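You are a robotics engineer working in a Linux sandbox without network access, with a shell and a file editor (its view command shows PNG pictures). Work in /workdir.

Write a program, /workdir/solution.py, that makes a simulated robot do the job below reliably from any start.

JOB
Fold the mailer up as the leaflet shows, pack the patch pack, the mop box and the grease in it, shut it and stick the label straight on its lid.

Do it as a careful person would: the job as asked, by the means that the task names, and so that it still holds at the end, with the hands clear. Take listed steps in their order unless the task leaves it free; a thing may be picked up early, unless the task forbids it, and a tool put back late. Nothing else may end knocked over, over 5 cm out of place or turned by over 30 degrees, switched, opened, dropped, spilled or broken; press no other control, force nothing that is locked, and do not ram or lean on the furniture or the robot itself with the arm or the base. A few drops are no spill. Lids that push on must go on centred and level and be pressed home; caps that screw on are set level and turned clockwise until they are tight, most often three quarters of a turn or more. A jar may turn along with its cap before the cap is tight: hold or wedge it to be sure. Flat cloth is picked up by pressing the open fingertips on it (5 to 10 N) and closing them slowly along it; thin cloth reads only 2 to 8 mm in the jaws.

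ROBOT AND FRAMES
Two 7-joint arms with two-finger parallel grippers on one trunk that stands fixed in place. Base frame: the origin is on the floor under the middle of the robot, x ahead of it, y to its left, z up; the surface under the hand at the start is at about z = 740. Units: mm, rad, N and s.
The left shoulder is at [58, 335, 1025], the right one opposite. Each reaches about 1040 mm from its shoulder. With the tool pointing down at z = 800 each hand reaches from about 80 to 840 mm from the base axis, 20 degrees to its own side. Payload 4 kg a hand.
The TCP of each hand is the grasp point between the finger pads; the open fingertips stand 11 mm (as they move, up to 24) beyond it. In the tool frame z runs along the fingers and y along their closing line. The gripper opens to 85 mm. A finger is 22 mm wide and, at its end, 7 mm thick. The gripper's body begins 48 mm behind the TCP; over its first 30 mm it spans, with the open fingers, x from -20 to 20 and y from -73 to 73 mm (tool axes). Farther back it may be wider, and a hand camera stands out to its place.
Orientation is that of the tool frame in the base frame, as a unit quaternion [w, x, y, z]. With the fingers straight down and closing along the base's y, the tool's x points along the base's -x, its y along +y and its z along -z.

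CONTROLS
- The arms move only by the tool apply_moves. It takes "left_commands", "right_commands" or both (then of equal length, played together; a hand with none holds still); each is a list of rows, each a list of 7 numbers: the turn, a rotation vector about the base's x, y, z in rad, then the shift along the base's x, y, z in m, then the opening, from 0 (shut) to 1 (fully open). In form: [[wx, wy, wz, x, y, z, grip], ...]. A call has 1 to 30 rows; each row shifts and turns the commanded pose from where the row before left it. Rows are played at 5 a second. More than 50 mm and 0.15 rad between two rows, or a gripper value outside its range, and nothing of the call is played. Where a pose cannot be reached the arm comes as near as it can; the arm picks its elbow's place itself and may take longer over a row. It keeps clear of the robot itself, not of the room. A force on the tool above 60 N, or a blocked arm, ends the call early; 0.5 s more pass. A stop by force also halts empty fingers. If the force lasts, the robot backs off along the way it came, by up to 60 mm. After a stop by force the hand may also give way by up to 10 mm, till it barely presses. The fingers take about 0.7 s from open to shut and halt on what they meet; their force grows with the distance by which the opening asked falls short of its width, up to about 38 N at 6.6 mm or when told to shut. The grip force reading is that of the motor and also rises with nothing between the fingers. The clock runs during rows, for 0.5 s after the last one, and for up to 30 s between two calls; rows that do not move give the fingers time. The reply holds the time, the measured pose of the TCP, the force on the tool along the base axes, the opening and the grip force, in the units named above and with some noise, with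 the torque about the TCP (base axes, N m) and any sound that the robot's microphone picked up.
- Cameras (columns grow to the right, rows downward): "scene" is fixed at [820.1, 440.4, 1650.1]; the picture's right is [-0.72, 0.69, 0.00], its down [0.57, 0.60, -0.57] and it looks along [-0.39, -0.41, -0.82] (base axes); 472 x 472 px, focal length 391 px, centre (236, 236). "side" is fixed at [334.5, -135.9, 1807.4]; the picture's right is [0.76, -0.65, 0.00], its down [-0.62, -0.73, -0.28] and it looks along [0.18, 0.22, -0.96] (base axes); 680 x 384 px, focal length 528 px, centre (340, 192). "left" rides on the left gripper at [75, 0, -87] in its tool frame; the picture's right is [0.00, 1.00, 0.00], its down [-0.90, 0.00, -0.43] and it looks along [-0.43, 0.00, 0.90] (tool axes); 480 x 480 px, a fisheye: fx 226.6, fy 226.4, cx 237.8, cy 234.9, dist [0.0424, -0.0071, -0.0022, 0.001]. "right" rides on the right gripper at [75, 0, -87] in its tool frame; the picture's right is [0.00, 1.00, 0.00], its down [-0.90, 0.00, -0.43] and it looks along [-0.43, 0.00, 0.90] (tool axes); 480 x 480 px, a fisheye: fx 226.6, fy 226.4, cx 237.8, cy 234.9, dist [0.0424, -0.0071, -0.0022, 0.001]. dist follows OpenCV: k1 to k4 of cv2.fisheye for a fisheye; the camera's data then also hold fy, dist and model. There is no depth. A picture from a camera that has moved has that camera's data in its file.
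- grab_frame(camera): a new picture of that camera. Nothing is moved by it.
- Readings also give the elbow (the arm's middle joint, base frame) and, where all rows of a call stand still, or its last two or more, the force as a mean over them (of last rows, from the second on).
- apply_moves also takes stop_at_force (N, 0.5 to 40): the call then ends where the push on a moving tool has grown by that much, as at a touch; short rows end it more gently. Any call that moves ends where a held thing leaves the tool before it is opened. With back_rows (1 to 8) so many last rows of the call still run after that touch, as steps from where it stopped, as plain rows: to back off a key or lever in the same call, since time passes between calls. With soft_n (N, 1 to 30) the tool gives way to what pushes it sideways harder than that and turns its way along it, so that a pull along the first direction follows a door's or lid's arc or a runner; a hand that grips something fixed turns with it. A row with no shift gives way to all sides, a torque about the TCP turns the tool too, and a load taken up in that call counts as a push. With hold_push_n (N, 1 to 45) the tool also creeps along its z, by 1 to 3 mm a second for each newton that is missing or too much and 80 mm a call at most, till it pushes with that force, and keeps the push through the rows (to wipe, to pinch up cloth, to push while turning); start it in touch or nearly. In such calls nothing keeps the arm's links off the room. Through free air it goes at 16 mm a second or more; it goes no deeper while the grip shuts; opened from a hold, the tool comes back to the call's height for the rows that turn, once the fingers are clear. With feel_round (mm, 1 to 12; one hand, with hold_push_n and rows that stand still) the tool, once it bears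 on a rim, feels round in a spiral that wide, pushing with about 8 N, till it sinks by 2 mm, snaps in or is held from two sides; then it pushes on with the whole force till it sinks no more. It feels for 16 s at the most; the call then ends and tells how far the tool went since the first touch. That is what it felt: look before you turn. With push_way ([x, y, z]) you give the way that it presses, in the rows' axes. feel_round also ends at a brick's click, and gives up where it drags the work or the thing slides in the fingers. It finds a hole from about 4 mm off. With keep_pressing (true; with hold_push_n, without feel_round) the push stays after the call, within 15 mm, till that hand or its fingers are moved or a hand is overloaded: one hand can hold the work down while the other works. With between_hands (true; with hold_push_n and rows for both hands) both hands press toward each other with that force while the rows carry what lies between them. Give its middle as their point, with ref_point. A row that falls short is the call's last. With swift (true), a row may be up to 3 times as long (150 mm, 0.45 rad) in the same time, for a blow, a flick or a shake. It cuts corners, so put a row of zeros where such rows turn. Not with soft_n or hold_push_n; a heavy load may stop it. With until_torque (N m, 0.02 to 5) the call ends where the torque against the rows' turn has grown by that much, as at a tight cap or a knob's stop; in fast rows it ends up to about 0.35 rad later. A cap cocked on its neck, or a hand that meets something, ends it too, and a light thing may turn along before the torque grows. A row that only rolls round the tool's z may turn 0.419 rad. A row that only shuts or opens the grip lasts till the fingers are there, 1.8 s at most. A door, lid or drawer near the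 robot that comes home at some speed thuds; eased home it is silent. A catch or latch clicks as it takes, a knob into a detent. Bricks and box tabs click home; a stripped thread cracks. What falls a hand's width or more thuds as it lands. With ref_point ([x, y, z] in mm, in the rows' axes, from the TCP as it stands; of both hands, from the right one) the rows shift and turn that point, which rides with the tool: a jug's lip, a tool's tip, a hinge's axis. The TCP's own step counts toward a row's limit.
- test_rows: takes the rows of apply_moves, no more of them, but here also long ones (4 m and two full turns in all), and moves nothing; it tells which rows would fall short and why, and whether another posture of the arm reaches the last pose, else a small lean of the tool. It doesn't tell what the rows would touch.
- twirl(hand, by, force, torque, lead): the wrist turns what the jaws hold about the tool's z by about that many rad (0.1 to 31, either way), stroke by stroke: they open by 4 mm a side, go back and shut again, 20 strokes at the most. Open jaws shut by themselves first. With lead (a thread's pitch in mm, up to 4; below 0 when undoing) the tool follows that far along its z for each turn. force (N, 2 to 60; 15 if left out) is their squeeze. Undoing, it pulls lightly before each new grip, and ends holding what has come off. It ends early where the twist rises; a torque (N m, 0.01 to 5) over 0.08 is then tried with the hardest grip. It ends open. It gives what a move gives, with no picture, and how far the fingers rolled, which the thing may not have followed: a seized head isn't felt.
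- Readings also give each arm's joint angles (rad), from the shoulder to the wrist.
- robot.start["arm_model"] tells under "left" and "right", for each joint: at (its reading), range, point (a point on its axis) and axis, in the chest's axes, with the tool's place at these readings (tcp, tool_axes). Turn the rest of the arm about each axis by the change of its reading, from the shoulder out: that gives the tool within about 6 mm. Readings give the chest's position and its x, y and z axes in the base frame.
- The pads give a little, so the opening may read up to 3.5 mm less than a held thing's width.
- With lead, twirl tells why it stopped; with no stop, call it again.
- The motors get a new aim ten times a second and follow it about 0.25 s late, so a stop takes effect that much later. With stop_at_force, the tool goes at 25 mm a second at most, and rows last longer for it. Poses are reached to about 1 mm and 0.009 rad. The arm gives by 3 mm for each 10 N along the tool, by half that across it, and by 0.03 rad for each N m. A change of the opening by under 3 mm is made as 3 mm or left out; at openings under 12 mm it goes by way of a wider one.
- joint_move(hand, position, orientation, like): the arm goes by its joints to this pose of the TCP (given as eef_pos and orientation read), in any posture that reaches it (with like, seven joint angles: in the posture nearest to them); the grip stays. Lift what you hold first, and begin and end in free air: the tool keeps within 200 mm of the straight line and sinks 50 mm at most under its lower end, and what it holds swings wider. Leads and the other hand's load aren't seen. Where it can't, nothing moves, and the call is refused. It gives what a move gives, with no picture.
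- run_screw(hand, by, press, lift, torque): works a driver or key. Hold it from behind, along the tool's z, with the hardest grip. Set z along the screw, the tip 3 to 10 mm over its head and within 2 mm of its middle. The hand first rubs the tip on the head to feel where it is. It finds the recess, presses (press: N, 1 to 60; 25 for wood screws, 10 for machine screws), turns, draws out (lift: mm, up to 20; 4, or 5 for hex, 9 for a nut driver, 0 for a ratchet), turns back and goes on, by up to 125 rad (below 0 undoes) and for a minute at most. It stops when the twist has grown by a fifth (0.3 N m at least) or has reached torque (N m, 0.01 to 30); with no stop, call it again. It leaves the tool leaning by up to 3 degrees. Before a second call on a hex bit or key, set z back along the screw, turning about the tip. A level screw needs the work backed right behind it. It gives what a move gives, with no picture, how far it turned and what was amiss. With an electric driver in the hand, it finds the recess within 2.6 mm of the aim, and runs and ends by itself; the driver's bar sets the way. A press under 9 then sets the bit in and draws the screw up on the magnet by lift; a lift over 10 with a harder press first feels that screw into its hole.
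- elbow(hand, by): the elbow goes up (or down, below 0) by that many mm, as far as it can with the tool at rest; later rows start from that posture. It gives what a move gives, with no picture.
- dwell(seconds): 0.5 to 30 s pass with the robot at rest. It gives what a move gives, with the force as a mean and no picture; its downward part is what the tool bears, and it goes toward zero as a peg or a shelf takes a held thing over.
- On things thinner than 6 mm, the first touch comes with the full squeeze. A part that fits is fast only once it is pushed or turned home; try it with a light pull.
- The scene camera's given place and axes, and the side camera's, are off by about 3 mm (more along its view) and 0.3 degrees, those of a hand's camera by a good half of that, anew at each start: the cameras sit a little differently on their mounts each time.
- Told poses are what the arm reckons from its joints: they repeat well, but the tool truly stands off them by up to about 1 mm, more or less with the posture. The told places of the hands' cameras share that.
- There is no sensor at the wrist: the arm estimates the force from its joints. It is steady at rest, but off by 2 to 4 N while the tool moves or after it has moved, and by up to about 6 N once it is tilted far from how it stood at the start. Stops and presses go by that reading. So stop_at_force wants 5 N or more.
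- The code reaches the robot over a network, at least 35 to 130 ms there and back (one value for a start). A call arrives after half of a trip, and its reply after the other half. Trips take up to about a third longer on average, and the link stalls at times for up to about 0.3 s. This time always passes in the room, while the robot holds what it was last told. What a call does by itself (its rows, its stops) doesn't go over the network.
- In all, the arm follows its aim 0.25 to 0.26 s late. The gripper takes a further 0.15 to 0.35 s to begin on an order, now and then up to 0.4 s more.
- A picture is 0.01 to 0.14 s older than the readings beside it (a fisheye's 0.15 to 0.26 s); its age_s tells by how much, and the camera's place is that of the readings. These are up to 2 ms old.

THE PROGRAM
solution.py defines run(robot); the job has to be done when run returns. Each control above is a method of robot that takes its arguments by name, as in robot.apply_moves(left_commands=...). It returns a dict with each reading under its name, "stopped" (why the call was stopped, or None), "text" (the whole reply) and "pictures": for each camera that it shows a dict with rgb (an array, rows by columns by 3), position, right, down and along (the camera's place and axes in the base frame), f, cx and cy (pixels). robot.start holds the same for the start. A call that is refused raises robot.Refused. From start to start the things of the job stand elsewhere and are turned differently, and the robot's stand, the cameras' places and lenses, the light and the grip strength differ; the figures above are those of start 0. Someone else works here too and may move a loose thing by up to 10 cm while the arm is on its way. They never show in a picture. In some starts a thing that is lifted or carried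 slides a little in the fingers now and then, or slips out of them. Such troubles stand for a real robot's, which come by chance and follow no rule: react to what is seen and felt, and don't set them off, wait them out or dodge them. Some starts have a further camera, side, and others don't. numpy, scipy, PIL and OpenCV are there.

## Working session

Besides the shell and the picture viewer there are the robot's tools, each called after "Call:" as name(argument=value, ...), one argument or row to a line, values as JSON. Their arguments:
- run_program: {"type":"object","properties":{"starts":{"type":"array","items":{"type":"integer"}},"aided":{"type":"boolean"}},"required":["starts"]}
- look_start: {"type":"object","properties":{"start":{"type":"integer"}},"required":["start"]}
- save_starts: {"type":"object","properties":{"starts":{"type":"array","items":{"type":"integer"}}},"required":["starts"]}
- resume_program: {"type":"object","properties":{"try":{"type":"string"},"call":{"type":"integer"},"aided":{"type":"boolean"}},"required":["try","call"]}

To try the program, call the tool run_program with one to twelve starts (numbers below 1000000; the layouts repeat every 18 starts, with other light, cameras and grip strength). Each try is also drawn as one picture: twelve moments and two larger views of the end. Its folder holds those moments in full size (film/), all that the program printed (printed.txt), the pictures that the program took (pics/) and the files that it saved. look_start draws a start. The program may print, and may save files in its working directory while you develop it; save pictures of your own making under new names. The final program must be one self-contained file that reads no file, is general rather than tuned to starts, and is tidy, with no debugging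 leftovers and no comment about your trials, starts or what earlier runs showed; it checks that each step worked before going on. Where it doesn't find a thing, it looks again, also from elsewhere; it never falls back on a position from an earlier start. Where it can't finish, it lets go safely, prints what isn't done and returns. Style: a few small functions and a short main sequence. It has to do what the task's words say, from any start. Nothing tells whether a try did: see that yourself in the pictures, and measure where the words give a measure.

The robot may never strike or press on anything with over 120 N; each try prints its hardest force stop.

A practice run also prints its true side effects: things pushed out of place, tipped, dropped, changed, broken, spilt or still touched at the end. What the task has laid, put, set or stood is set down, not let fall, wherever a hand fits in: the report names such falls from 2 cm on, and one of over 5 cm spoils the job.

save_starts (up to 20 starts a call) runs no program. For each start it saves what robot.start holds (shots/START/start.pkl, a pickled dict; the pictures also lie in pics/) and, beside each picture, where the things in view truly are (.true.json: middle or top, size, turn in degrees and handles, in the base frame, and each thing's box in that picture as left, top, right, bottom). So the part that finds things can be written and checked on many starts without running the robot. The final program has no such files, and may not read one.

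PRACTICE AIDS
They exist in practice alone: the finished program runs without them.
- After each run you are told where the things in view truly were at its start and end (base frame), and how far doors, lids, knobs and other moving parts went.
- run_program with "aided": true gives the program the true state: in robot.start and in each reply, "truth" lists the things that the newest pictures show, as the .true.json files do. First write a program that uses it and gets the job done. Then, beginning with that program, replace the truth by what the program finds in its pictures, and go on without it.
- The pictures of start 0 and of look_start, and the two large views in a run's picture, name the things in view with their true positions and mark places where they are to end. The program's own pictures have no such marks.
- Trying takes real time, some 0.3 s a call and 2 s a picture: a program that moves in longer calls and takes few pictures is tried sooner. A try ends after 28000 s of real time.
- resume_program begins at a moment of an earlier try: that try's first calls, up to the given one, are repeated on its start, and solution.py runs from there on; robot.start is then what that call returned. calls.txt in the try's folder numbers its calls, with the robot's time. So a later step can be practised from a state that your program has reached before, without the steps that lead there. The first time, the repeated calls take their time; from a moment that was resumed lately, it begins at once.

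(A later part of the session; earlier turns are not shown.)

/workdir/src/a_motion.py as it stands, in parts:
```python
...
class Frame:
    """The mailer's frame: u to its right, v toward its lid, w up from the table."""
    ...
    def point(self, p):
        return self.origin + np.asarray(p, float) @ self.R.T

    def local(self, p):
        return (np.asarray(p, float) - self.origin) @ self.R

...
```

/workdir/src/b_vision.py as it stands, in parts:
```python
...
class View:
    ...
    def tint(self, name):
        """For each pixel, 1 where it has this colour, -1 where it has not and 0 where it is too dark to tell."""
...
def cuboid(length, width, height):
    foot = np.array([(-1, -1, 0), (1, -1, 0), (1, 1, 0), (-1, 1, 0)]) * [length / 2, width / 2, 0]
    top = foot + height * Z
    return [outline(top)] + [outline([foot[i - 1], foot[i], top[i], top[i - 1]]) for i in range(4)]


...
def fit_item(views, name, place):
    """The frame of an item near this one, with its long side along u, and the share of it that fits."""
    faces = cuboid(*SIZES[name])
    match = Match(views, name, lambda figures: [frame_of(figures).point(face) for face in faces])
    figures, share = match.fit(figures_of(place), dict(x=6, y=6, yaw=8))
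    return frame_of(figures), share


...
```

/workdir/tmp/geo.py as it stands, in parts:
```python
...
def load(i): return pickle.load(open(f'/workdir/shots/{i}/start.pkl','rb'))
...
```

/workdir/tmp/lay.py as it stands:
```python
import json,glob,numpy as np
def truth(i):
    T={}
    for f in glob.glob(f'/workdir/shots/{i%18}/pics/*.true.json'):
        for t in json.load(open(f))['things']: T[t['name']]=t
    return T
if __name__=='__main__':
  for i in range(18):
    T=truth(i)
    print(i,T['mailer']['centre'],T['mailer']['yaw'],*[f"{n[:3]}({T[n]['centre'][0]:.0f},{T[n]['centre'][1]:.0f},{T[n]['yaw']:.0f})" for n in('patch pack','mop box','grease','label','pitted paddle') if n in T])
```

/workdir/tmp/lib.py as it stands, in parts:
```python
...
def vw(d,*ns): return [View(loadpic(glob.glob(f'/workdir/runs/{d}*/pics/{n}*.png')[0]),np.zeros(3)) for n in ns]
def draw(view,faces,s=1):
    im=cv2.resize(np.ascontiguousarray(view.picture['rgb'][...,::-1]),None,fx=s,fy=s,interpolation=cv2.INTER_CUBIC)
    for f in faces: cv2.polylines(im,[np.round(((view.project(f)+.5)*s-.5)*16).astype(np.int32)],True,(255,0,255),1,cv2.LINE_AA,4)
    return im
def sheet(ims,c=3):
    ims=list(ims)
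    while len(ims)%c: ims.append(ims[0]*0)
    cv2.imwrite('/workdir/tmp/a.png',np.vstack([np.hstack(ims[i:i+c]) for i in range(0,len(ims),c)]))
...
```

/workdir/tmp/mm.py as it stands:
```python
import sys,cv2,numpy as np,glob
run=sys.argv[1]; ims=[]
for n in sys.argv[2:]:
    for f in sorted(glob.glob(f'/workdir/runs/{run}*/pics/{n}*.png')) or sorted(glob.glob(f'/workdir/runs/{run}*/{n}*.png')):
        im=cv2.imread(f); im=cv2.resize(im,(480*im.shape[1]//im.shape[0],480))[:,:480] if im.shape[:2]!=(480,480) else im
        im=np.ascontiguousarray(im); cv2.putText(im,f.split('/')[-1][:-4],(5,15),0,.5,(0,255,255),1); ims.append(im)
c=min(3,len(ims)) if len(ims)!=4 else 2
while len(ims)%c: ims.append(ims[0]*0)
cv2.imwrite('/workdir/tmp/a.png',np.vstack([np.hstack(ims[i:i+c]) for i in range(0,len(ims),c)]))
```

Call:
run_program(
  starts=[25,21,29],
  aided=true,
)

```text
start 25: the program ran to its end; ended at 493 s after 208 calls; force stops 0; side effects: none; picture: runs/038_start25/film.png
truly, at the start (base frame, mm): mailer middle [494.0, 89.0, 741.0], turned -95.0 degrees; patch pack middle [748.0, 287.0, 749.0], turned -80.0 degrees; mailer inside top [498.0, 89.0, 743.0], turned -95.0 degrees; mop box middle [573.0, 363.0, 748.0], turned -7.0 degrees; grease middle [495.0, -216.0, 750.0], turned -25.0 degrees; label middle [557.0, -344.0, 816.0], turned -99.0 degrees; mailer right inner wall middle [478.0, -102.0, 741.0], turned to 0.0 degrees (shut 90.0, open 0.0); label feeder middle [610.0, -352.0, 777.0], turned -99.0 degrees; mailer right wall top middle [481.0, -70.0, 741.0], turned to 0.0 degrees (shut 90.0, open 0.0); mailer right outer wall middle [484.0, -38.0, 741.0], turned to -0.0 degrees (shut 90.0, open 0.0); mailer right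 back ear middle [568.0, -37.0, 741.0], turned to 0.0 degrees (shut 90.0, open 0.0); mailer left inner wall middle [509.0, 280.0, 741.0], turned to 0.0 degrees (shut 90.0, open 0.0); mailer left wall top middle [507.0, 248.0, 741.0], turned to 0.0 degrees (shut 90.0, open 0.0); mailer left outer wall middle [504.0, 216.0, 741.0], turned to -0.0 degrees (shut 90.0, open 0.0); mailer left front ear middle [420.0, 215.0, 741.0], turned to -0.0 degrees (shut 90.0, open 0.0); mailer right front ear middle [400.0, -24.0, 741.0], turned to -0.0 degrees (shut 90.0, open 0.0)
truly, at the end (base frame, mm): mailer middle [545.0, 49.0, 741.0], turned -90.0 degrees; patch pack middle [749.0, 320.0, 749.0], turned -1.0 degrees; mailer inside top [549.0, 49.0, 743.0], turned -90.0 degrees; mop box middle [573.0, 363.0, 748.0], turned -7.0 degrees; grease middle [494.0, -229.0, 750.0], turned 0.0 degrees; label middle [557.0, -344.0, 816.0], turned -99.0 degrees; mailer left lid wing middle [606.0, 157.0, 855.0], turned to 10.7 degrees (shut 90.0, open 0.0); mailer tuck flap middle [616.0, 49.0, 934.0], turned to 0.0 degrees (shut 90.0, open 0.0); mailer left front ear middle [508.0, 144.0, 773.0], turned to 89.5 degrees (shut 90.0, open 0.0); mailer right lid wing middle [611.0, -59.0, 855.0], turned to 0.2 degrees (shut 90.0, open 0.0); mailer left back ear middle [579.0, 145.0, 771.0], turned to 86.2 degrees (shut 90.0, open 0.0); mailer left inner wall middle [545.0, 240.0, 742.0], turned to -0.0 degrees (shut 90.0, open 0.0); mailer lid middle [611.0, 49.0, 854.0], turned to 1.1 degrees (shut 90.0, open 0.0); mailer left wall top middle [545.0, 209.0, 742.0], turned to -0.0 degrees (shut 90.0, open 0.0); mailer left outer wall middle [545.0, 176.0, 742.0], turned to 0.2 degrees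 (shut 90.0, open 0.0); label feeder middle [610.0, -352.0, 777.0], turned -99.0 degrees
truly, parts that move: mailer right inner wall turns from 90 (shut) to 0 (open) degrees: 0 at the start, 0 to 0.5 on the way, 0.4 at the end; mailer right wall top turns from 90 (shut) to 0 (open) degrees: 0 at the start, -0.5 to 0 on the way, -0.3 at the end; mailer right outer wall turns from 90 (shut) to 0 (open) degrees: -0 at the start, -0 to 1.8 on the way, 0.1 at the end; mailer right back ear turns from 90 (shut) to 0 (open) degrees: 0 at the start, -28.5 to 149.5 on the way, 86.9 at the end; mailer left inner wall turns from 90 (shut) to 0 (open) degrees: 0 at the start, 0 to 0 on the way, -0 at the end; mailer left wall top turns from 90 (shut) to 0 (open) degrees: 0 at the start, 0 to 0 on the way, -0 at the end; mailer left outer wall turns from 90 (shut) to 0 (open) degrees: -0 at the start, -0 to 1.3 on the way, 0.2 at the end; mailer left front ear turns from 90 (shut) to 0 (open) degrees: -0 at the start, -2.4 to 151.7 on the way, 89.5 at the end
FAILED 4 fold the left ears in it was not seen to work

start 21: the program ran to its end; ended at 523 s after 250 calls; force stops 0; side effects: none; picture: runs/038_start21/film.png
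truly, at the start (base frame, mm): mailer middle [700.0, 22.0, 741.0], turned 108.0 degrees; patch pack middle [473.0, 372.0, 749.0], turned 90.0 degrees; mailer inside top [696.0, 20.0, 743.0], turned 108.0 degrees; mop box middle [494.0, 198.0, 748.0], turned 158.0 degrees; grease middle [508.0, -207.0, 750.0], turned 6.0 degrees; label middle [618.0, -292.0, 816.0], turned -97.0 degrees; mailer tuck flap middle [462.0, -55.0, 741.0], turned to -0.0 degrees (shut 90.0, open 0.0); mailer left lid wing middle [571.0, -134.0, 741.0], turned to 0.0 degrees (shut 90.0, open 0.0); mailer lid middle [539.0, -30.0, 741.0], turned to -0.0 degrees (shut 90.0, open 0.0); mailer right inner wall middle [641.0, 204.0, 741.0], turned to 0.0 degrees (shut 90.0, open 0.0); mailer right back ear middle [583.0, 110.0, 741.0], turned to 0.0 degrees (shut 90.0, open 0.0); mailer right lid wing middle [505.0, 73.0, 741.0], turned to 0.0 degrees (shut 90.0, open 0.0); mailer right wall top middle [651.0, 174.0, 741.0], turned to 0.0 degrees (shut 90.0, open 0.0); pitted paddle middle [515.0, 525.0, 778.0], turned -90.0 degrees; mailer right outer wall middle [661.0, 143.0, 741.0], turned to -0.0 degrees (shut 90.0, open 0.0); mailer left back ear middle [656.0, -118.0, 741.0], turned to 0.0 degrees (shut 90.0, open 0.0)
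truly, at the end (base frame, mm): mailer middle [546.0, 50.0, 741.0], turned -90.0 degrees; patch pack middle [473.0, 372.0, 749.0], turned 90.0 degrees; mailer inside top [550.0, 50.0, 743.0], turned -90.0 degrees; mop box middle [565.0, 328.0, 748.0], turned -180.0 degrees; grease middle [509.0, -228.0, 750.0], turned 0.0 degrees; label middle [618.0, -292.0, 816.0], turned -97.0 degrees; mailer left lid wing middle [605.0, 157.0, 855.0], turned to 11.1 degrees (shut 90.0, open 0.0); mailer tuck flap middle [613.0, 50.0, 934.0], turned to 0.1 degrees (shut 90.0, open 0.0); mailer left front ear middle [509.0, 145.0, 773.0], turned to 88.8 degrees (shut 90.0, open 0.0); mailer right lid wing middle [609.0, -59.0, 855.0], turned to 0.1 degrees (shut 90.0, open 0.0); mailer left back ear middle [579.0, 145.0, 771.0], turned to 89.2 degrees (shut 90.0, open 0.0); mailer left inner wall middle [546.0, 241.0, 742.0], turned to 0.1 degrees (shut 90.0, open 0.0); mailer lid middle [609.0, 50.0, 854.0], turned to 1.3 degrees (shut 90.0, open 0.0); mailer left wall top middle [546.0, 209.0, 742.0], turned to -0.0 degrees (shut 90.0, open 0.0); mailer left outer wall middle [546.0, 177.0, 742.0], turned to 0.2 degrees (shut 90.0, open 0.0); mailer right inner wall middle [546.0, -142.0, 742.0], turned to 0.3 degrees (shut 90.0, open 0.0)
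truly, parts that move: mailer tuck flap turns from 90 (shut) to 0 (open) degrees: -0 at the start, -0 to 0.1 on the way, 0.1 at the end; mailer left lid wing turns from 90 (shut) to 0 (open) degrees: 0 at the start, 0 to 12.8 on the way, 11.1 at the end; mailer lid turns from 90 (shut) to 0 (open) degrees: -0 at the start, -0.3 to 6.9 on the way, 1.3 at the end; mailer right inner wall turns from 90 (shut) to 0 (open) degrees: 0 at the start, -0.6 to 0.4 on the way, 0.3 at the end; mailer right back ear turns from 90 (shut) to 0 (open) degrees: 0 at the start, -27.8 to 147 on the way, 83.1 at the end; mailer right lid wing turns from 90 (shut) to 0 (open) degrees: 0 at the start, 0 to 0.2 on the way, 0.1 at the end; mailer right wall top turns from 90 (shut) to 0 (open) degrees: 0 at the start, -1.1 to 0.1 on the way, -0.2 at the end; mailer right outer wall turns from 90 (shut) to 0 (open) degrees: -0 at the start, -6 to 2.3 on the way, 0 at the end
FAILED 4 fold the left ears in it was not seen to work

start 29: the program ran to its end; ended at 495 s after 217 calls; force stops 0; side effects: none; picture: runs/038_start29/film.png
truly, at the start (base frame, mm): mailer middle [521.0, 54.0, 741.0], turned -86.0 degrees; patch pack middle [576.0, 365.0, 749.0], turned -75.0 degrees; mailer inside top [525.0, 55.0, 743.0], turned -86.0 degrees; mop box middle [473.0, 408.0, 748.0], turned 77.0 degrees; grease middle [593.0, -319.0, 750.0], turned -99.0 degrees; label middle [660.0, -305.0, 816.0], turned -69.0 degrees; mailer right inner wall middle [533.0, -137.0, 741.0], turned to 0.0 degrees (shut 90.0, open 0.0); mailer right wall top middle [531.0, -105.0, 741.0], turned to 0.0 degrees (shut 90.0, open 0.0); mailer right outer wall middle [529.0, -73.0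, 741.0], turned to -0.0 degrees (shut 90.0, open 0.0); mailer right front ear middle [445.0, -71.0, 741.0], turned to -0.0 degrees (shut 90.0, open 0.0); label feeder middle [709.0, -286.0, 777.0], turned -69.0 degrees; mailer right back ear middle [613.0, -60.0, 741.0], turned to 0.0 degrees (shut 90.0, open 0.0); mailer left front ear middle [429.0, 168.0, 741.0], turned to -0.0 degrees (shut 90.0, open 0.0); mailer left outer wall middle [513.0, 182.0, 741.0], turned to -0.0 degrees (shut 90.0, open 0.0); mailer left wall top middle [511.0, 214.0, 741.0], turned to 0.0 degrees (shut 90.0, open 0.0); mailer left inner wall middle [509.0, 246.0, 741.0], turned to 0.0 degrees (shut 90.0, open 0.0)
truly, at the end (base frame, mm): mailer middle [556.0, 64.0, 741.0], turned -90.0 degrees; patch pack middle [576.0, 365.0, 749.0], turned -75.0 degrees; mailer inside top [560.0, 64.0, 743.0], turned -90.0 degrees; mop box middle [473.0, 408.0, 748.0], turned 77.0 degrees; grease middle [593.0, -319.0, 750.0], turned -99.0 degrees; label middle [660.0, -305.0, 816.0], turned -69.0 degrees; mailer left lid wing middle [624.0, 172.0, 855.0], turned to 10.8 degrees (shut 90.0, open 0.0); mailer left inner wall middle [556.0, 186.0, 804.0], turned to 63.8 degrees (shut 90.0, open 0.0); mailer left wall top middle [556.0, 207.0, 783.0], turned to 37.3 degrees (shut 90.0, open 0.0); mailer tuck flap middle [639.0, 64.0, 933.0], turned to 0.0 degrees (shut 90.0, open 0.0); mailer left front ear middle [519.0, 160.0, 773.0], turned to 87.4 degrees (shut 90.0, open 0.0); mailer left outer wall middle [556.0, 185.0, 760.0], turned to 40.5 degrees (shut 90.0, open 0.0); mailer left back ear middle [592.0, 161.0, 772.0], turned to 85.7 degrees (shut 90.0, open 0.0); mailer lid middle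 [628.0, 64.0, 853.0], turned to 0.4 degrees (shut 90.0, open 0.0); mailer right lid wing middle [628.0, -44.0, 854.0], turned to 0.1 degrees (shut 90.0, open 0.0); mailer right inner wall middle [556.0, -127.0, 743.0], turned to 0.3 degrees (shut 90.0, open 0.0)
truly, parts that move: mailer right inner wall turns from 90 (shut) to 0 (open) degrees: 0 at the start, 0 to 0.4 on the way, 0.3 at the end; mailer right wall top turns from 90 (shut) to 0 (open) degrees: 0 at the start, -0.4 to 0.5 on the way, 0.3 at the end; mailer right outer wall turns from 90 (shut) to 0 (open) degrees: -0 at the start, -0 to 8.9 on the way, 0.4 at the end; mailer right front ear turns from 90 (shut) to 0 (open) degrees: -0 at the start, -0.2 to 153.6 on the way, 88.2 at the end; mailer right back ear turns from 90 (shut) to 0 (open) degrees: 0 at the start, -26.2 to 150 on the way, 85.7 at the end; mailer left front ear turns from 90 (shut) to 0 (open) degrees: -0 at the start, -0.3 to 154.9 on the way, 87.4 at the end; mailer left outer wall turns from 90 (shut) to 0 (open) degrees: -0 at the start, -0 to 90.1 on the way, 40.5 at the end; mailer left wall top turns from 90 (shut) to 0 (open) degrees: 0 at the start, 0 to 68.8 on the way, 37.3 at the end
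FAILED 5 roll the left wall it was not seen to work
```

```bash
cd /workdir; cut -c1-250 runs/038_start25/notes.txt; cat runs/038_start25/printed.txt
```

```text
z 739.9 goal (470,49,740) label (558,-342,815) -99
=== 0 lay the blank ready from call 13 t=33
[19] over 110: q0.96 patch pack (746,289) -81 true(2.8,1.9,9.1) 1 t0 |l (-212,242,115) d(-1,-1,1) f(0,0,-0) g74.7
[22] over 26: q0.91 patch pack (745,292) -81 true(5.6,2.6,9.1) 1 t0 |l (-211,238,30) d(-0,-1,-0) f(1,1,1) g74.7
[38] arranged?: (492,88) -94.4  || M(-1.0,1.5,2.1) -1 t0 | 
[44] over 110: q0.96 grease (496,-217) 155 true(1.6,-0.3,10.1) 0 t0 |r (300,16,115) d(0,-0,1) f(0,-1,-2) g52.5
[47] over 26: q0.95 grease (497,-217) 155 true(2.2,0.1,10.1) 0 t0 |r (300,18,30) d(-0,0,0) f(1,1,-1) g52.5
[63] arranged?: (492,88) -94.6  || M(-1.0,1.6,2.1) -0 t0 | 
[72] arranged?: (470,48) -89.5  || M(-1.5,1.8,2.1) -0 t0 | 
=== 1 raise the front wall from call 72 t=159
[79] rocked:  |l (11,113,9) d(1,5,-3) f(-1,1,20) g72.5 |r (49,-37,138) d(-1,-3,1) f(-0,-3,1) g20.4
[80] let go:  |l (11,113,9) d(1,5,-3) f(-1,1,20) g72.5 |r (49,-140,86) d(-1,-0,1) f(1,0,-2) g20.4
   [82] stopped in row 2 (left hand): the held thing left the tool; the commanded pose is now the measured one
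[86] propped:  |l (0,45,10) d(0,1,-3) f(-3,-5,26) g14.8 |r (45,-99,6) d(0,-1,-0) f(4,-3,-6) g0.0
[88] front over: M(1.5,9.8,1.1) 2 t0 | F=136 B=20 lFE=-2 rFE=-2 |l (1,47,9) d(1,3,-3) f(-3,-4,27) g14.8 |r (44,-15,35) d(-1,1,5) f(0,-2,2) g0.0
[90] front done:  |l (-0,44,93) d(0,0,0) f(1,0,-1) g14.1 |r (45,-80,166) d(0,1,0) f(1,-1,-3) g0.0
[95] locate: q0.98 (479,47) -88.2 floor=19 F=100 B=19 || M(-0.9,4.7,21.1) 0 t20 | F=80
=== 2 raise the back wall from call 95 t=225
[102] back at 84: M(-1.0,1.7,1.1) 0 t0 | F=80 B=78 lid=7 lW=11 |l (-116,80,120) d(0,-0,1) f(2,0,-1) g0.0 |r (-31,-3,8) d(-1,1,-3) f(7,-5,27) g31.1
[103] back let go:  |l (-175,161,64) d(1,1,1) f(2,-1,-1) g0.0 |r (-31,-3,8) d(-1,1,-3) f(7,-5,27) g31.1
   [104] stopped in row 3 (right hand): the held thing left the tool; the commanded pose is now the measured one
[111] back at 156: M(-1.0,0.7,1.1) 0 t0 | F=80 B=148 lid=2 lBE=-28 lW=10 rBE=-28 |l (-40,17,36) d(0,2,5) f(2,4,10) g0.0 |r (195,1,4) d(-0,1,-4) f(3,-6,30) g78.4
[112] back let go:  |l (-176,88,117) d(-0,-0,-0) f(2,1,-1) g0.0 |r (195,1,4) d(-0,1,-4) f(3,-6,30) g78.4
   [113] stopped in row 2 (right hand): the held thing left the tool; the commanded pose is now the measured one
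[120] locate: q0.93 (484,47) -87.9 F=74 B=90 || M(-1.4,-3.9,2.1) -0 t0 | lBE=-13 lW=10
=== 3 fold the right ears in from call 120 t=300
[123] wall gripped: M(-2.2,0.1,2.1) -0 t0 | F=87 B=84 lBE=-13 lW=10 |l (-19,-58,25) d(-1,0,1) f(2,0,2) g3.0
[124] carried:  |l (-18,-58,26) d(0,0,0) f(1,1,0) g3.0
[127] flap right 1 over: M(-1.0,0.0,1.1) 0 t0 | F=87 B=75 rBE=148 |l (-17,-57,25) d(1,0,5) f(1,-1,11) g3.3 |r (65,36,30) d(1,0,-0) f(1,-2,-3) g0.0
[128] flap right 1 rest:  |l (-17,-57,25) d(1,0,5) f(1,-2,10) g3.0 |r (182,26,50) d(-1,0,0) f(3,-1,-2) g0.0
[130] flap right -1 over: M(-1.0,1.0,1.1) 0 t0 | F=87 B=75 rFE=151 rBE=85 |l (-17,-57,25) d(1,0,5) f(1,-1,10) g3.3 |r (67,-30,36) d(-0,-0,0) f(3,-1,-1) g0.0
[131] flap right -1 rest:  |l (-17,-57,25) d(1,0,5) f(1,-2,10) g3.3 |r (182,-23,57) d(0,-1,1) f(2,-1,-2) g0.0
[141] locate: q0.97 (546,51) -90.1 F=78 B=76 rFE=39 rBE=79 || M(-0.2,-1.2,1.1) 0 t0 | lBE=-13 lW=10
[144] wall gripped: M(-0.2,-0.2,2.1) 0 t0 | F=87 B=75 lBE=-13 lW=10 rFE=87 rBE=85 |l (-17,-58,25) d(1,0,0) f(3,-1,-1) g3.0
[145] carried:  |l (-17,-58,26) d(1,0,0) f(2,-1,0) g3.0
[148] flap right 1 over: M(1.0,1.0,1.1) 0 t0 | F=87 B=73 rFE=87 rBE=148 |l (-17,-57,25) d(1,1,5) f(0,-1,8) g3.0 |r (64,36,30) d(-0,-1,-0) f(5,-3,-3) g0.0
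[149] flap right 1 rest:  |l (-17,-57,25) d(1,1,5) f(1,-0,5) g3.0 |r (182,26,49) d(-1,0,-1) f(1,-0,-4) g0.0
[151] flap right -1 over: M(1.0,1.0,2.1) 0 t0 | F=87 B=74 rFE=150 rBE=87 |l (-17,-57,24) d(1,1,4) f(4,1,9) g3.0 |r (67,-30,35) d(0,0,-1) f(2,1,-2) g0.0
[152] flap right -1 rest:  |l (-17,-56,24) d(1,1,4) f(0,1,6) g3.0 |r (182,-24,55) d(1,-1,-1) f(2,-1,-2) g0.0
[162] locate: q0.97 (546,49) -90.0 F=77 B=75 rFE=74 rBE=83 || M(-0.0,-1.5,1.1) 0 t0 | lBE=-13 lW=10
=== 4 fold the left ears in from call 162 t=391
[165] wall gripped: M(1.0,0.5,2.1) 0 t0 | F=87 B=74 rFE=89 rBE=87 |r (18,-57,25) d(-0,0,0) f(1,-0,-3) g3.0
[166] carried:  |r (17,-58,26) d(-1,-0,-0) f(1,0,-2) g3.0
[169] flap left 1 over: M(1.0,2.0,2.1) 0 t0 | F=87 B=76 lBE=147 lW=10 rFE=89 rBE=87 |l (-65,36,30) d(-0,-1,-0) f(1,2,0) g0.0 |r (17,-56,24) d(-1,1,5) f(4,0,2) g3.0
[170] flap left 1 rest:  |l (-181,26,49) d(1,-0,-1) f(3,0,-0) g0.0 |r (17,-56,24) d(-1,1,4) f(4,-2,2) g3.3
[172] flap left -1 over: M(-1.0,0.0,2.1) 0 t0 | F=87 B=75 lFE=151 lBE=84 rFE=89 rBE=87 |l (-67,-31,36) d(0,-0,0) f(1,1,0) g0.0 |r (17,-57,24) d(-1,1,4) f(2,-2,4) g3.3
[173] flap left -1 rest:  |l (-182,-23,57) d(-0,-1,1) f(2,-1,-0) g0.0 |r (17,-56,24) d(-1,1,4) f(3,-1,5) g3.3
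[175] nudged:  |l (-116,50,122) d(0,-1,0) f(4,-1,1) g0.0 |r (17,-57,23) d(-1,1,3) f(2,0,3) g3.3
[176] nudge done:  |l (-230,-31,170) d(0,-1,-0) f(2,1,-1) g0.0 |r (17,-57,23) d(-1,1,3) f(2,-1,2) g3.3
[185] locate: q0.98 (545,48) -89.6 F=80 B=86 lFE=111 lBE=124 rFE=74 rBE=83 || M(-0.8,-0.2,1.1) -0 t0 | lFE=87 lBE=84 lW=11
[188] wall gripped: M(0.2,-0.3,2.1) 1 t0 | F=87 B=83 lFE=87 lBE=84 rFE=89 rBE=87 |r (18,-57,25) d(0,0,0) f(1,-0,-3) g3.3
[189] carried:  |r (18,-58,26) d(0,0,0) f(2,-2,-3) g3.3
[192] flap left 1 over: M(0.0,2.0,1.1) 0 t0 | F=86 B=74 lFE=87 lBE=146 lW=11 rFE=89 rBE=87 |l (-65,36,30) d(-1,-0,-0) f(1,-2,-1) g0.0 |r (18,-56,25) d(-0,2,5) f(1,-0,5) g3.3
[193] flap left 1 rest:  |l (-182,26,50) d(1,-0,0) f(2,-1,-2) g0.0 |r (17,-56,25) d(-1,1,5) f(-0,-0,5) g3.3
[195] flap left -1 over: M(-1.0,1.0,2.1) 1 t0 | F=87 B=74 lFE=151 lBE=86 rFE=89 rBE=87 |l (-66,-30,36) d(1,0,-0) f(1,0,-1) g0.0 |r (17,-57,24) d(-1,1,4) f(2,-1,1) g3.3
[196] flap left -1 rest:  |l (-181,-23,57) d(0,-1,1) f(2,-2,-1) g0.0 |r (17,-56,24) d(-1,1,4) f(2,-1,4) g3.3
[198] nudged:  |l (-115,50,122) d(1,-0,0) f(2,-1,-1) g0.0 |r (17,-57,24) d(-1,1,4) f(1,-0,4) g3.3
[199] nudge done:  |l (-229,-31,169) d(1,-1,-1) f(1,1,-1) g0.0 |r (17,-56,23) d(-1,1,3) f(2,-1,5) g3.3
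[208] locate: q0.97 (544,49) -89.5 F=80 B=86 lFE=136 lBE=112 rFE=74 rBE=83 || M(0.0,0.5,1.1) -0 t0 | lFE=90 lBE=86 lW=11
FAILED it was not seen to work
FAILED 4 fold the left ears in it was not seen to work
```

```bash
cd /workdir; ls runs/038_start25/pics | grep png | tr '\n' ' '; cut -c1-220 runs/038_start29/notes.txt | sed -n '/=== 4/,$p' | tail -32
```

```text
000_left.png 000_right.png 000_scene.png 000_side.png 005_left.png 006_right.png 012_left.png 013_right.png 026_left.png 029_left.png 049_left.png 050_right.png 058_right.png 062_right.png 081_left.png 082_right.png 091_left.png 092_right.png 120_left.png 121_right.png 150_left.png 151_right.png 173_left.png 174_right.png 196_left.png 197_right.png 222_left.png 223_right.png 247_left.png 248_right.png [116] wall gripped: M(-1.6,0.6,1.1) 0 t0 | F=87 B=72 rFE=88 rBE=86 |r (18,-58,25) d(-0,0,0) f(-0,-2,-2) g2.8
[117] carried:  |r (18,-58,27) d(-0,-0,1) f(1,-2,-2) g2.8
[120] flap left 1 over: M(-2.0,0.0,0.1) 0 t0 | F=87 B=76 lBE=150 lW=10 rFE=88 rBE=86 |l (-64,36,30) d(0,-1,-0) f(-5,0,-3) g0.0 |r (17,-57,25) d(-1,0,5) f(2,-3,5) g2.8
[121] flap left 1 rest:  |l (-183,25,50) d(-0,-1,-0) f(-4,0,-3) g0.0 |r (17,-57,25) d(-1,0,5) f(3,-3,5) g2.8
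[123] flap left -1 over: M(-2.0,1.0,0.1) 0 t0 | F=87 B=76 lFE=154 lBE=86 rFE=88 rBE=86 |l (-68,-31,36) d(-1,-1,0) f(-4,2,-2) g0.0 |r (17,-57,25) d(-1,1,5) f(2,-2,6) g2.8
[124] flap left -1 rest:  |l (-182,-24,56) d(-0,-1,0) f(-3,0,-0) g0.0 |r (17,-57,24) d(-1,1,4) f(2,-2,6) g2.8
[126] nudged:  |l (-116,50,122) d(-0,-0,-0) f(-3,1,0) g0.0 |r (17,-57,24) d(-1,1,4) f(0,-2,4) g2.8
[127] nudge done:  |l (-229,-30,170) d(1,-0,-0) f(-3,1,-1) g0.0 |r (17,-57,24) d(-1,1,4) f(1,-3,4) g2.8
[136] locate: q0.95 (543,65) -89.2 F=82 B=87 lFE=103 lBE=94 rFE=103 rBE=96 || M(-1.0,2.7,0.1) -1 t0 | lFE=88 lBE=86 lW=11
=== 5 roll the left wall from call 136 t=317
[139] wall gripped: M(-2.0,-0.3,1.1) 0 t0 | F=87 B=83 lFE=87 lBE=86 rFE=88 rBE=86 |r (18,-58,26) d(-0,0,1) f(0,-1,-0) g2.8
[140] carried:  |r (18,-58,26) d(0,-0,-0) f(-1,-2,-2) g2.8
[147] squeezed: M(-1.0,4.0,0.1) -1 t0 | F=86 lFE=90 lBE=90 lO=90 lT=67 lI=113 lW=11 rFE=88 rBE=86 |l (-95,-10,12) d(1,-0,-0) f(1,0,0) g9.2 |r (18,-54,25) d(-0,4,6) f(-0,-1,9) g2.8
[149] pressed:  |l (-88,5,66) d(5,1,-5) f(2,-8,31) g0.0 |r (17,-55,25) d(-1,3,6) f(-2,-1,6) g3.2
   [150] stopped in row 1 (left hand): the held thing left the tool; the commanded pose is now the measured one
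[162] locate: q0.96 (560,66) -90.2 F=75 B=85 lFE=103 lBE=94 lO=44 lT=118 lI=26 rFE=103 rBE=96 || M(-0.5,-4.4,0.1) 0 t0 | lFE=87 lBE=86 lO=42 lT=37 lI=64 lW=11
[165] wall gripped: M(0.5,0.6,1.1) 0 t0 | F=86 B=80 lFE=87 lBE=86 lI=64 rFE=88 rBE=86 |r (18,-57,25) d(-0,0,0) f(0,-1,-3) g2.8
[166] carried:  |r (18,-57,26) d(-0,1,-0) f(0,-2,-2) g2.8
[173] squeezed: M(1.0,2.0,0.1) 0 t0 | F=87 lFE=88 lBE=98 lO=52 lT=54 lI=65 lW=11 rFE=88 rBE=86 |l (-96,-14,22) d(-1,-4,10) f(-4,-4,9) g63.7 |r (18,-56,24) d(-0,1,5) f(3,-1,7) g2.8
   [174] stopped in row 5 (left hand): the held thing left the tool; the commanded pose is now the measured one
[176] pressed:  |l (-91,5,65) d(2,1,-6) f(-2,-8,32) g0.0 |r (18,-56,24) d(-0,0,0) f(1,1,-3) g3.2
   [177] stopped in row 1 (left hand): the held thing left the tool; the commanded pose is now the measured one
[189] locate: q0.97 (558,64) -90.2 F=77 B=84 lFE=103 lBE=94 lO=42 lT=106 lI=17 rFE=103 rBE=96 || M(0.5,-3.1,0.1) 0 t0 | lFE=87 lBE=86 lO=40 lT=37 lI=64 lW=11
[192] wall gripped: M(0.5,-0.1,1.1) 0 t0 | F=87 B=80 lFE=87 lBE=86 lO=40 rFE=88 rBE=86 |r (17,-58,25) d(-1,-0,0) f(-1,-1,-2) g2.8
[193] carried:  |r (18,-58,25) d(0,-0,-0) f(-0,-2,-2) g2.8
[200] squeezed: M(1.0,2.0,0.1) 0 t0 | F=87 lFE=88 lBE=97 lO=51 lT=54 lI=64 lW=11 rFE=88 rBE=86 |l (-97,-13,22) d(-1,-3,10) f(-3,-4,10) g63.9 |r (18,-56,25) d(0,2,6) f(4,-3,10) g3.2
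   [201] stopped in row 5 (left hand): the held thing left the tool; the commanded pose is now the measured one
   [202] stopped in row 6 (left hand): the held thing left the tool; the commanded pose is now the measured one
[204] pressed:  |l (-91,4,65) d(2,0,-6) f(-1,-8,31) g0.0 |r (18,-56,25) d(-0,-0,0) f(-0,0,-3) g3.2
   [205] stopped in row 1 (left hand): the held thing left the tool; the commanded pose is now the measured one
[217] locate: q0.97 (557,64) -90.0 F=78 B=84 lFE=103 lBE=94 lO=43 lT=106 lI=8 rFE=103 rBE=96 || M(0.4,-1.2,0.1) 0 t0 | lFE=87 lBE=86 lO=40 lT=37 lI=64 lW=11
FAILED it was not seen to work
```

```bash
cd /workdir; grep -h -A3 "squeezed" runs/0{1[5-9],2?,3[0-2]}_*/printed.txt | cut -c1-235 | tail -42; python3 tmp/mm.py 038_start25 029 150 151 196 197 026
```

```text
[125] squeezed: M(6,-0,1) -1 t0 | F=87 B=62 lFE=90 lBE=90 lO=90 lT=24 lI=107 rFE=85 rO=1 rT=1 |l (-78,-37,40) d(18,1,20) f(16,-5,30) |r (41,-58,21) d(-4,-1,1) f(-5,2,-3)
   [126] stopped in row 5 (left hand): the held thing left the tool; the commanded pose is now the measured one
[128] side done: M(9,-0,2) 0 t0 | F=87 B=62 lFE=85 lBE=72 lO=50 lT=27 lI=62 rFE=85 rT=1 |l (-95,-38,89) d(0,-0,-0) f(1,-2,-1) |r (44,-58,21) d(0,-0,-0) f(1,-1,-1)
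[140] tipped: M(-2,0,16) 0 t8 | F=87 B=62 lFE=85 lBE=72 lO=48 lT=27 lI=61 rT=1 rI=1 |l (-49,-58,32) d(-0,-0,1) f(0,-1,1) |r (201,-90,11) d(-0,-0,-0) f(2,-1,-2)
--
[160] squeezed: M(1,3,1) 1 t0 | F=86 lFE=85 lO=48 lT=27 lI=61 rFE=88 rBE=81 rO=75 rT=29 rI=75 |l (-43,-56,24) d(2,1,4) f(2,1,7) |r (93,-38,29) d(-3,0,10) f(-2,-1,4)
[162] side done: M(1,3,1) 0 t0 | F=86 lFE=85 lBE=72 lO=48 lT=27 lI=61 rFE=86 rO=54 rT=25 rI=51 |l (-43,-56,24) d(2,1,4) f(2,0,7) |r (95,-38,89) d(-1,-0,-0) f(0,-1,-1)
--
[130] squeezed: M(1,2,1) 0 t0 | F=87 lFE=89 lBE=80 lO=6 lT=32 rFE=69 rBE=79 rO=1 |l (-95,-39,19) d(0,-1,-1) f(3,-2,-1) |r (45,-56,24) d(-0,2,4) f(2,2,6)
[132] side done: M(0,2,1) 0 t0 | F=87 lFE=86 lBE=80 lO=6 lT=32 rFE=69 rBE=79 rO=1 |l (-96,-39,90) d(-0,-1,0) f(1,-1,-1) |r (45,-56,24) d(-0,1,4) f(2,1,6)
--
[130] squeezed: M(-2,2,1) 0 t0 | F=86 B=70 lFE=89 lBE=89 lO=89 lT=26 lI=109 rFE=89 rBE=82 rO=1 |l (-85,-37,35) d(11,-1,9) f(11,-4,13) |r (15,-56,24) d(-3,1,5) f(-1,2,4)
   [131] stopped in row 5 (left hand): the held thing left the tool; the commanded pose is now the measured one
[133] side done: M(-2,1,2) 0 t0 | F=87 B=70 lFE=88 lBE=84 lO=51 lT=29 lI=63 rFE=89 rBE=82 rO=1 |l (-95,-36,96) d(0,-0,0) f(1,-2,-0) |r (16,-57,23) d(0,0,0) f(1,-0,-4)
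--
[128] squeezed: M(-2,3,2) 0 t0 | F=86 B=84 lFE=89 lBE=89 lO=89 lT=87 lI=78 rFE=88 rBE=85 rO=1 |l (-93,-36,26) d(2,-0,0) f(5,-1,-0) |r (15,-55,24) d(-2,-0,0) f(-1,1,-3)
[130] side done: M(0,3,2) 0 t0 | F=86 lFE=88 lBE=86 lO=51 lT=52 lI=43 lW=10 rFE=88 rBE=85 rO=1 |l (-97,-36,95) d(-2,-0,-0) f(-1,-1,-2) |r (17,-55,24) d(0,0,-0) f(2,1,-1)
=== stage 5 from call 135
[142] tipped: M(-1,1,17) 0 t9 | F=87 lFE=87 lBE=86 lO=44 lT=52 lI=43 rFE=88 |l (-22,-58,37) d(1,0,0) f(1,-3,0) |r (169,-85,12) d(1,0,-1) f(1,-3,-2)
--
[164] squeezed: M(0,3,2) 0 t0 | F=86 lFE=87 lBE=86 lO=44 lI=43 rFE=90 rBE=90 rO=90 rT=71 rI=109 |l (-17,-56,24) d(1,2,5) f(1,-1,7) |r (95,-36,27) d(-0,0,2) f(0,-2,1)
[166] side done: M(0,3,2) 0 t0 | F=86 lFE=87 lBE=86 lO=44 lI=43 rFE=90 rO=90 rT=72 rI=107 |l (-17,-56,24) d(1,2,5) f(1,-1,7) |r (95,-36,96) d(-1,-0,0) f(-0,-1,-1)
--
[119] squeezed: M(0,5,1) -1 t0 | F=86 lFE=90 lBE=90 lO=90 lT=71 lI=109 lW=10 rFE=88 rBE=85 rO=1 |l (-95,-10,17) d(0,-0,6) f(1,-5,9) |r (17,-54,27) d(-1,4,8) f(3,1,9)
      gaps [(9.6, 15.8), (3.1, 17.4)]
[121] dragged down: M(0,5,1) -1 t0 | F=86 lFE=90 lBE=90 lO=90 lT=74 lI=107 lW=10 rFE=88 rBE=85 rO=1 |l (-95,-10,17) d(0,-0,9) f(1,-7,16) |r (17,-54,27) d(-1,4,8) f(2,2,10)
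      gaps [(9.6, 15.5), (3.1, 17.4)]
--
[111] squeezed: M(1,5,1) -1 t0 | F=86 lFE=90 lBE=90 lO=90 lT=71 lI=109 lW=10 rFE=88 rBE=85 rO=1 |l (-95,-11,14) d(1,-1,2) f(2,-3,5) |r (17,-54,27) d(-1,4,8) f(3,2,11)
      gaps [(9.6, 21.6), (3.1, 16.8)]
   [113] heard: click, click
[114] pressed: M(0,4,1) -1 t0 | F=86 lid=1 lFE=90 lBE=90 lO=90 lT=94 lI=86 lW=10 rFE=88 rBE=85 |l (-91,4,63) d(2,-0,-8) f(-0,-13,33) |r (17,-54,27) d(-1,3,8) f(2,3,10)
--
[134] squeezed: M(0,5,1) 1 t0 | F=87 lFE=90 lO=90 lT=93 lI=86 rFE=90 rBE=90 rO=90 rT=73 rI=107 |l (-18,-54,24) d(0,3,5) f(2,-1,8) |r (95,-12,15) d(-1,-2,3) f(1,-6,6)
      gaps [(3.1, 17.7), (9.6, 17.7)]
   [136] heard: click, click
[137] pressed: M(0,4,1) 1 t0 | F=87 lFE=90 lT=93 lI=86 rFE=90 rBE=90 rO=90 rT=94 rI=86 |l (-18,-54,24) d(0,3,5) f(2,-0,7) |r (91,3,64) d(-2,-1,-7) f(5,-12,32)
```

View /workdir/tmp/a.png

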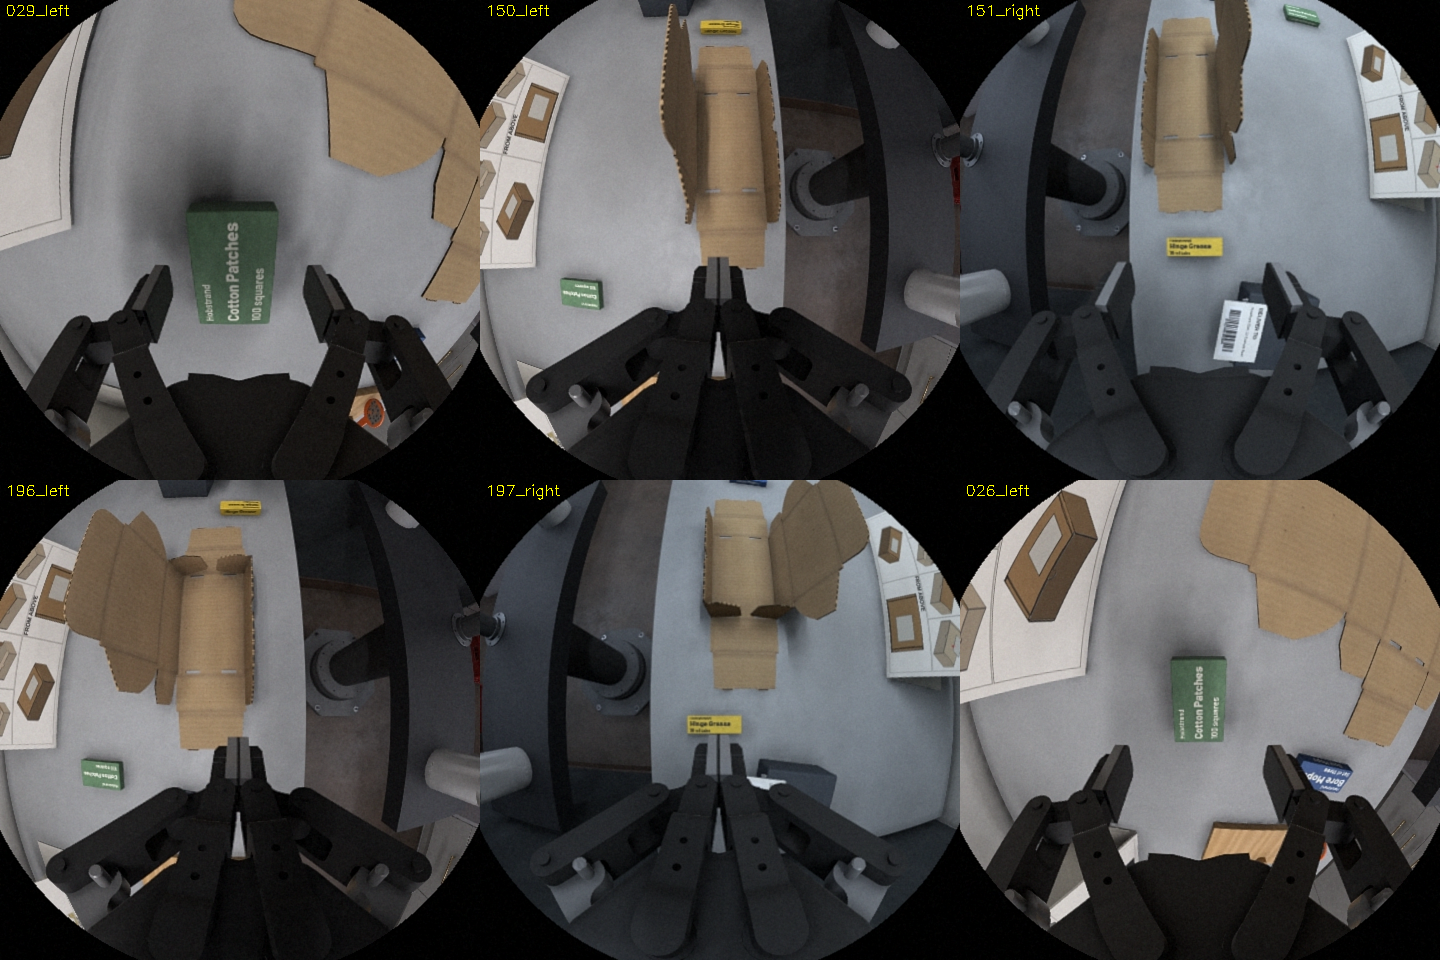

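```bash
cd /workdir/tmp; cat > v7.py <<'E'
from lib import *
st=pickle.load(open('../runs/038_start25/states.pkl','rb'))[0]; print(st['shift'])
ims=[]
for n in('026','029'):
  for sh in(st['shift']['left'],np.zeros(3)):
    v,=vw('038_start25',n); v.shift=sh; T=Frame(748,287,740,-80); p,q=fit_item([v],'patch pack',T); print(n,p.local(T.origin),p.yaw,q)
  v.shift=st['shift']['left']; p,q=fit_item([v],'patch pack',T)
  ims.append(draw(v,[T.point(f) for f in cuboid(85,50,18)],2)[330:700,330:630])
  ims.append(cv2.resize(np.dstack([(v.tint('patch pack')*127+128).astype(np.uint8)]*3),None,fx=2,fy=2)[330:700,330:630])
sheet(ims,4)
E
python3 v7.py; grep -h -o '"name": "patch pack"[^}]*' ../shots/7/pics/*.true.json ../shots/3/pics/*.true.json| head -3;  grep -h "over " ../runs/038*/notes.txt | grep -v flap | cut -c1-90
```

```text
{'left': array([ 1.5,  1. , -1.3]), 'right': array([-0.5,  1.1,  3.7])}
026 [2.6 1.8 0. ] -79.5 0.9634126
026 [1.6 0.6 0. ] -79.875 0.9623182
029 [4.6 2.2 0. ] -80.0 0.9114315
029 [3. 1. 0.] -80.25 0.912626
"name": "patch pack", "centre": [748.0, 287.0, 749.0], "size": [85.0, 50.0, 18.0], "yaw": -80.0, "tilt": 0, "foot_top_z": [740.0, 758.0], "box": [219, 294, 261, 319]
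"name": "patch pack", "centre": [748.0, 287.0, 749.0], "size": [85.0, 50.0, 18.0], "yaw": -80.0, "tilt": 0, "foot_top_z": [740.0, 758.0], "box": [402, 268, 433, 294]
"name": "patch pack", "centre": [748.0, 287.0, 749.0], "size": [85.0, 50.0, 18.0], "yaw": -80.0, "tilt": 0, "foot_top_z": [740.0, 758.0], "box": [205, 386, 256, 443]
[19] over 110: q0.55 mop box (492,197) -22 true(1.3,1.4,8.2) 0 t0 |l (225,135,114) d(-0,0,
[22] over 26: q0.68 mop box (493,197) -22 true(0.8,1.6,8.2) 0 t0 |l (225,136,30) d(-1,0,0)
[44] over 110: q0.96 grease (507,-208) 6 true(0.6,1.2,10.2) 0 t0 |r (-160,242,114) d(0,-0,
[47] over 26: q0.96 grease (508,-209) 6 true(0.3,1.7,10.2) -0 t0 |r (-161,242,30) d(-0,-0,
[19] over 110: q0.96 patch pack (746,289) -81 true(2.8,1.9,9.1) 1 t0 |l (-212,242,115) d(-
[22] over 26: q0.91 patch pack (745,292) -81 true(5.6,2.6,9.1) 1 t0 |l (-211,238,30) d(-0,
[44] over 110: q0.96 grease (496,-217) 155 true(1.6,-0.3,10.1) 0 t0 |r (300,16,115) d(0,-0
[47] over 26: q0.95 grease (497,-217) 155 true(2.2,0.1,10.1) 0 t0 |r (300,18,30) d(-0,0,0)
```

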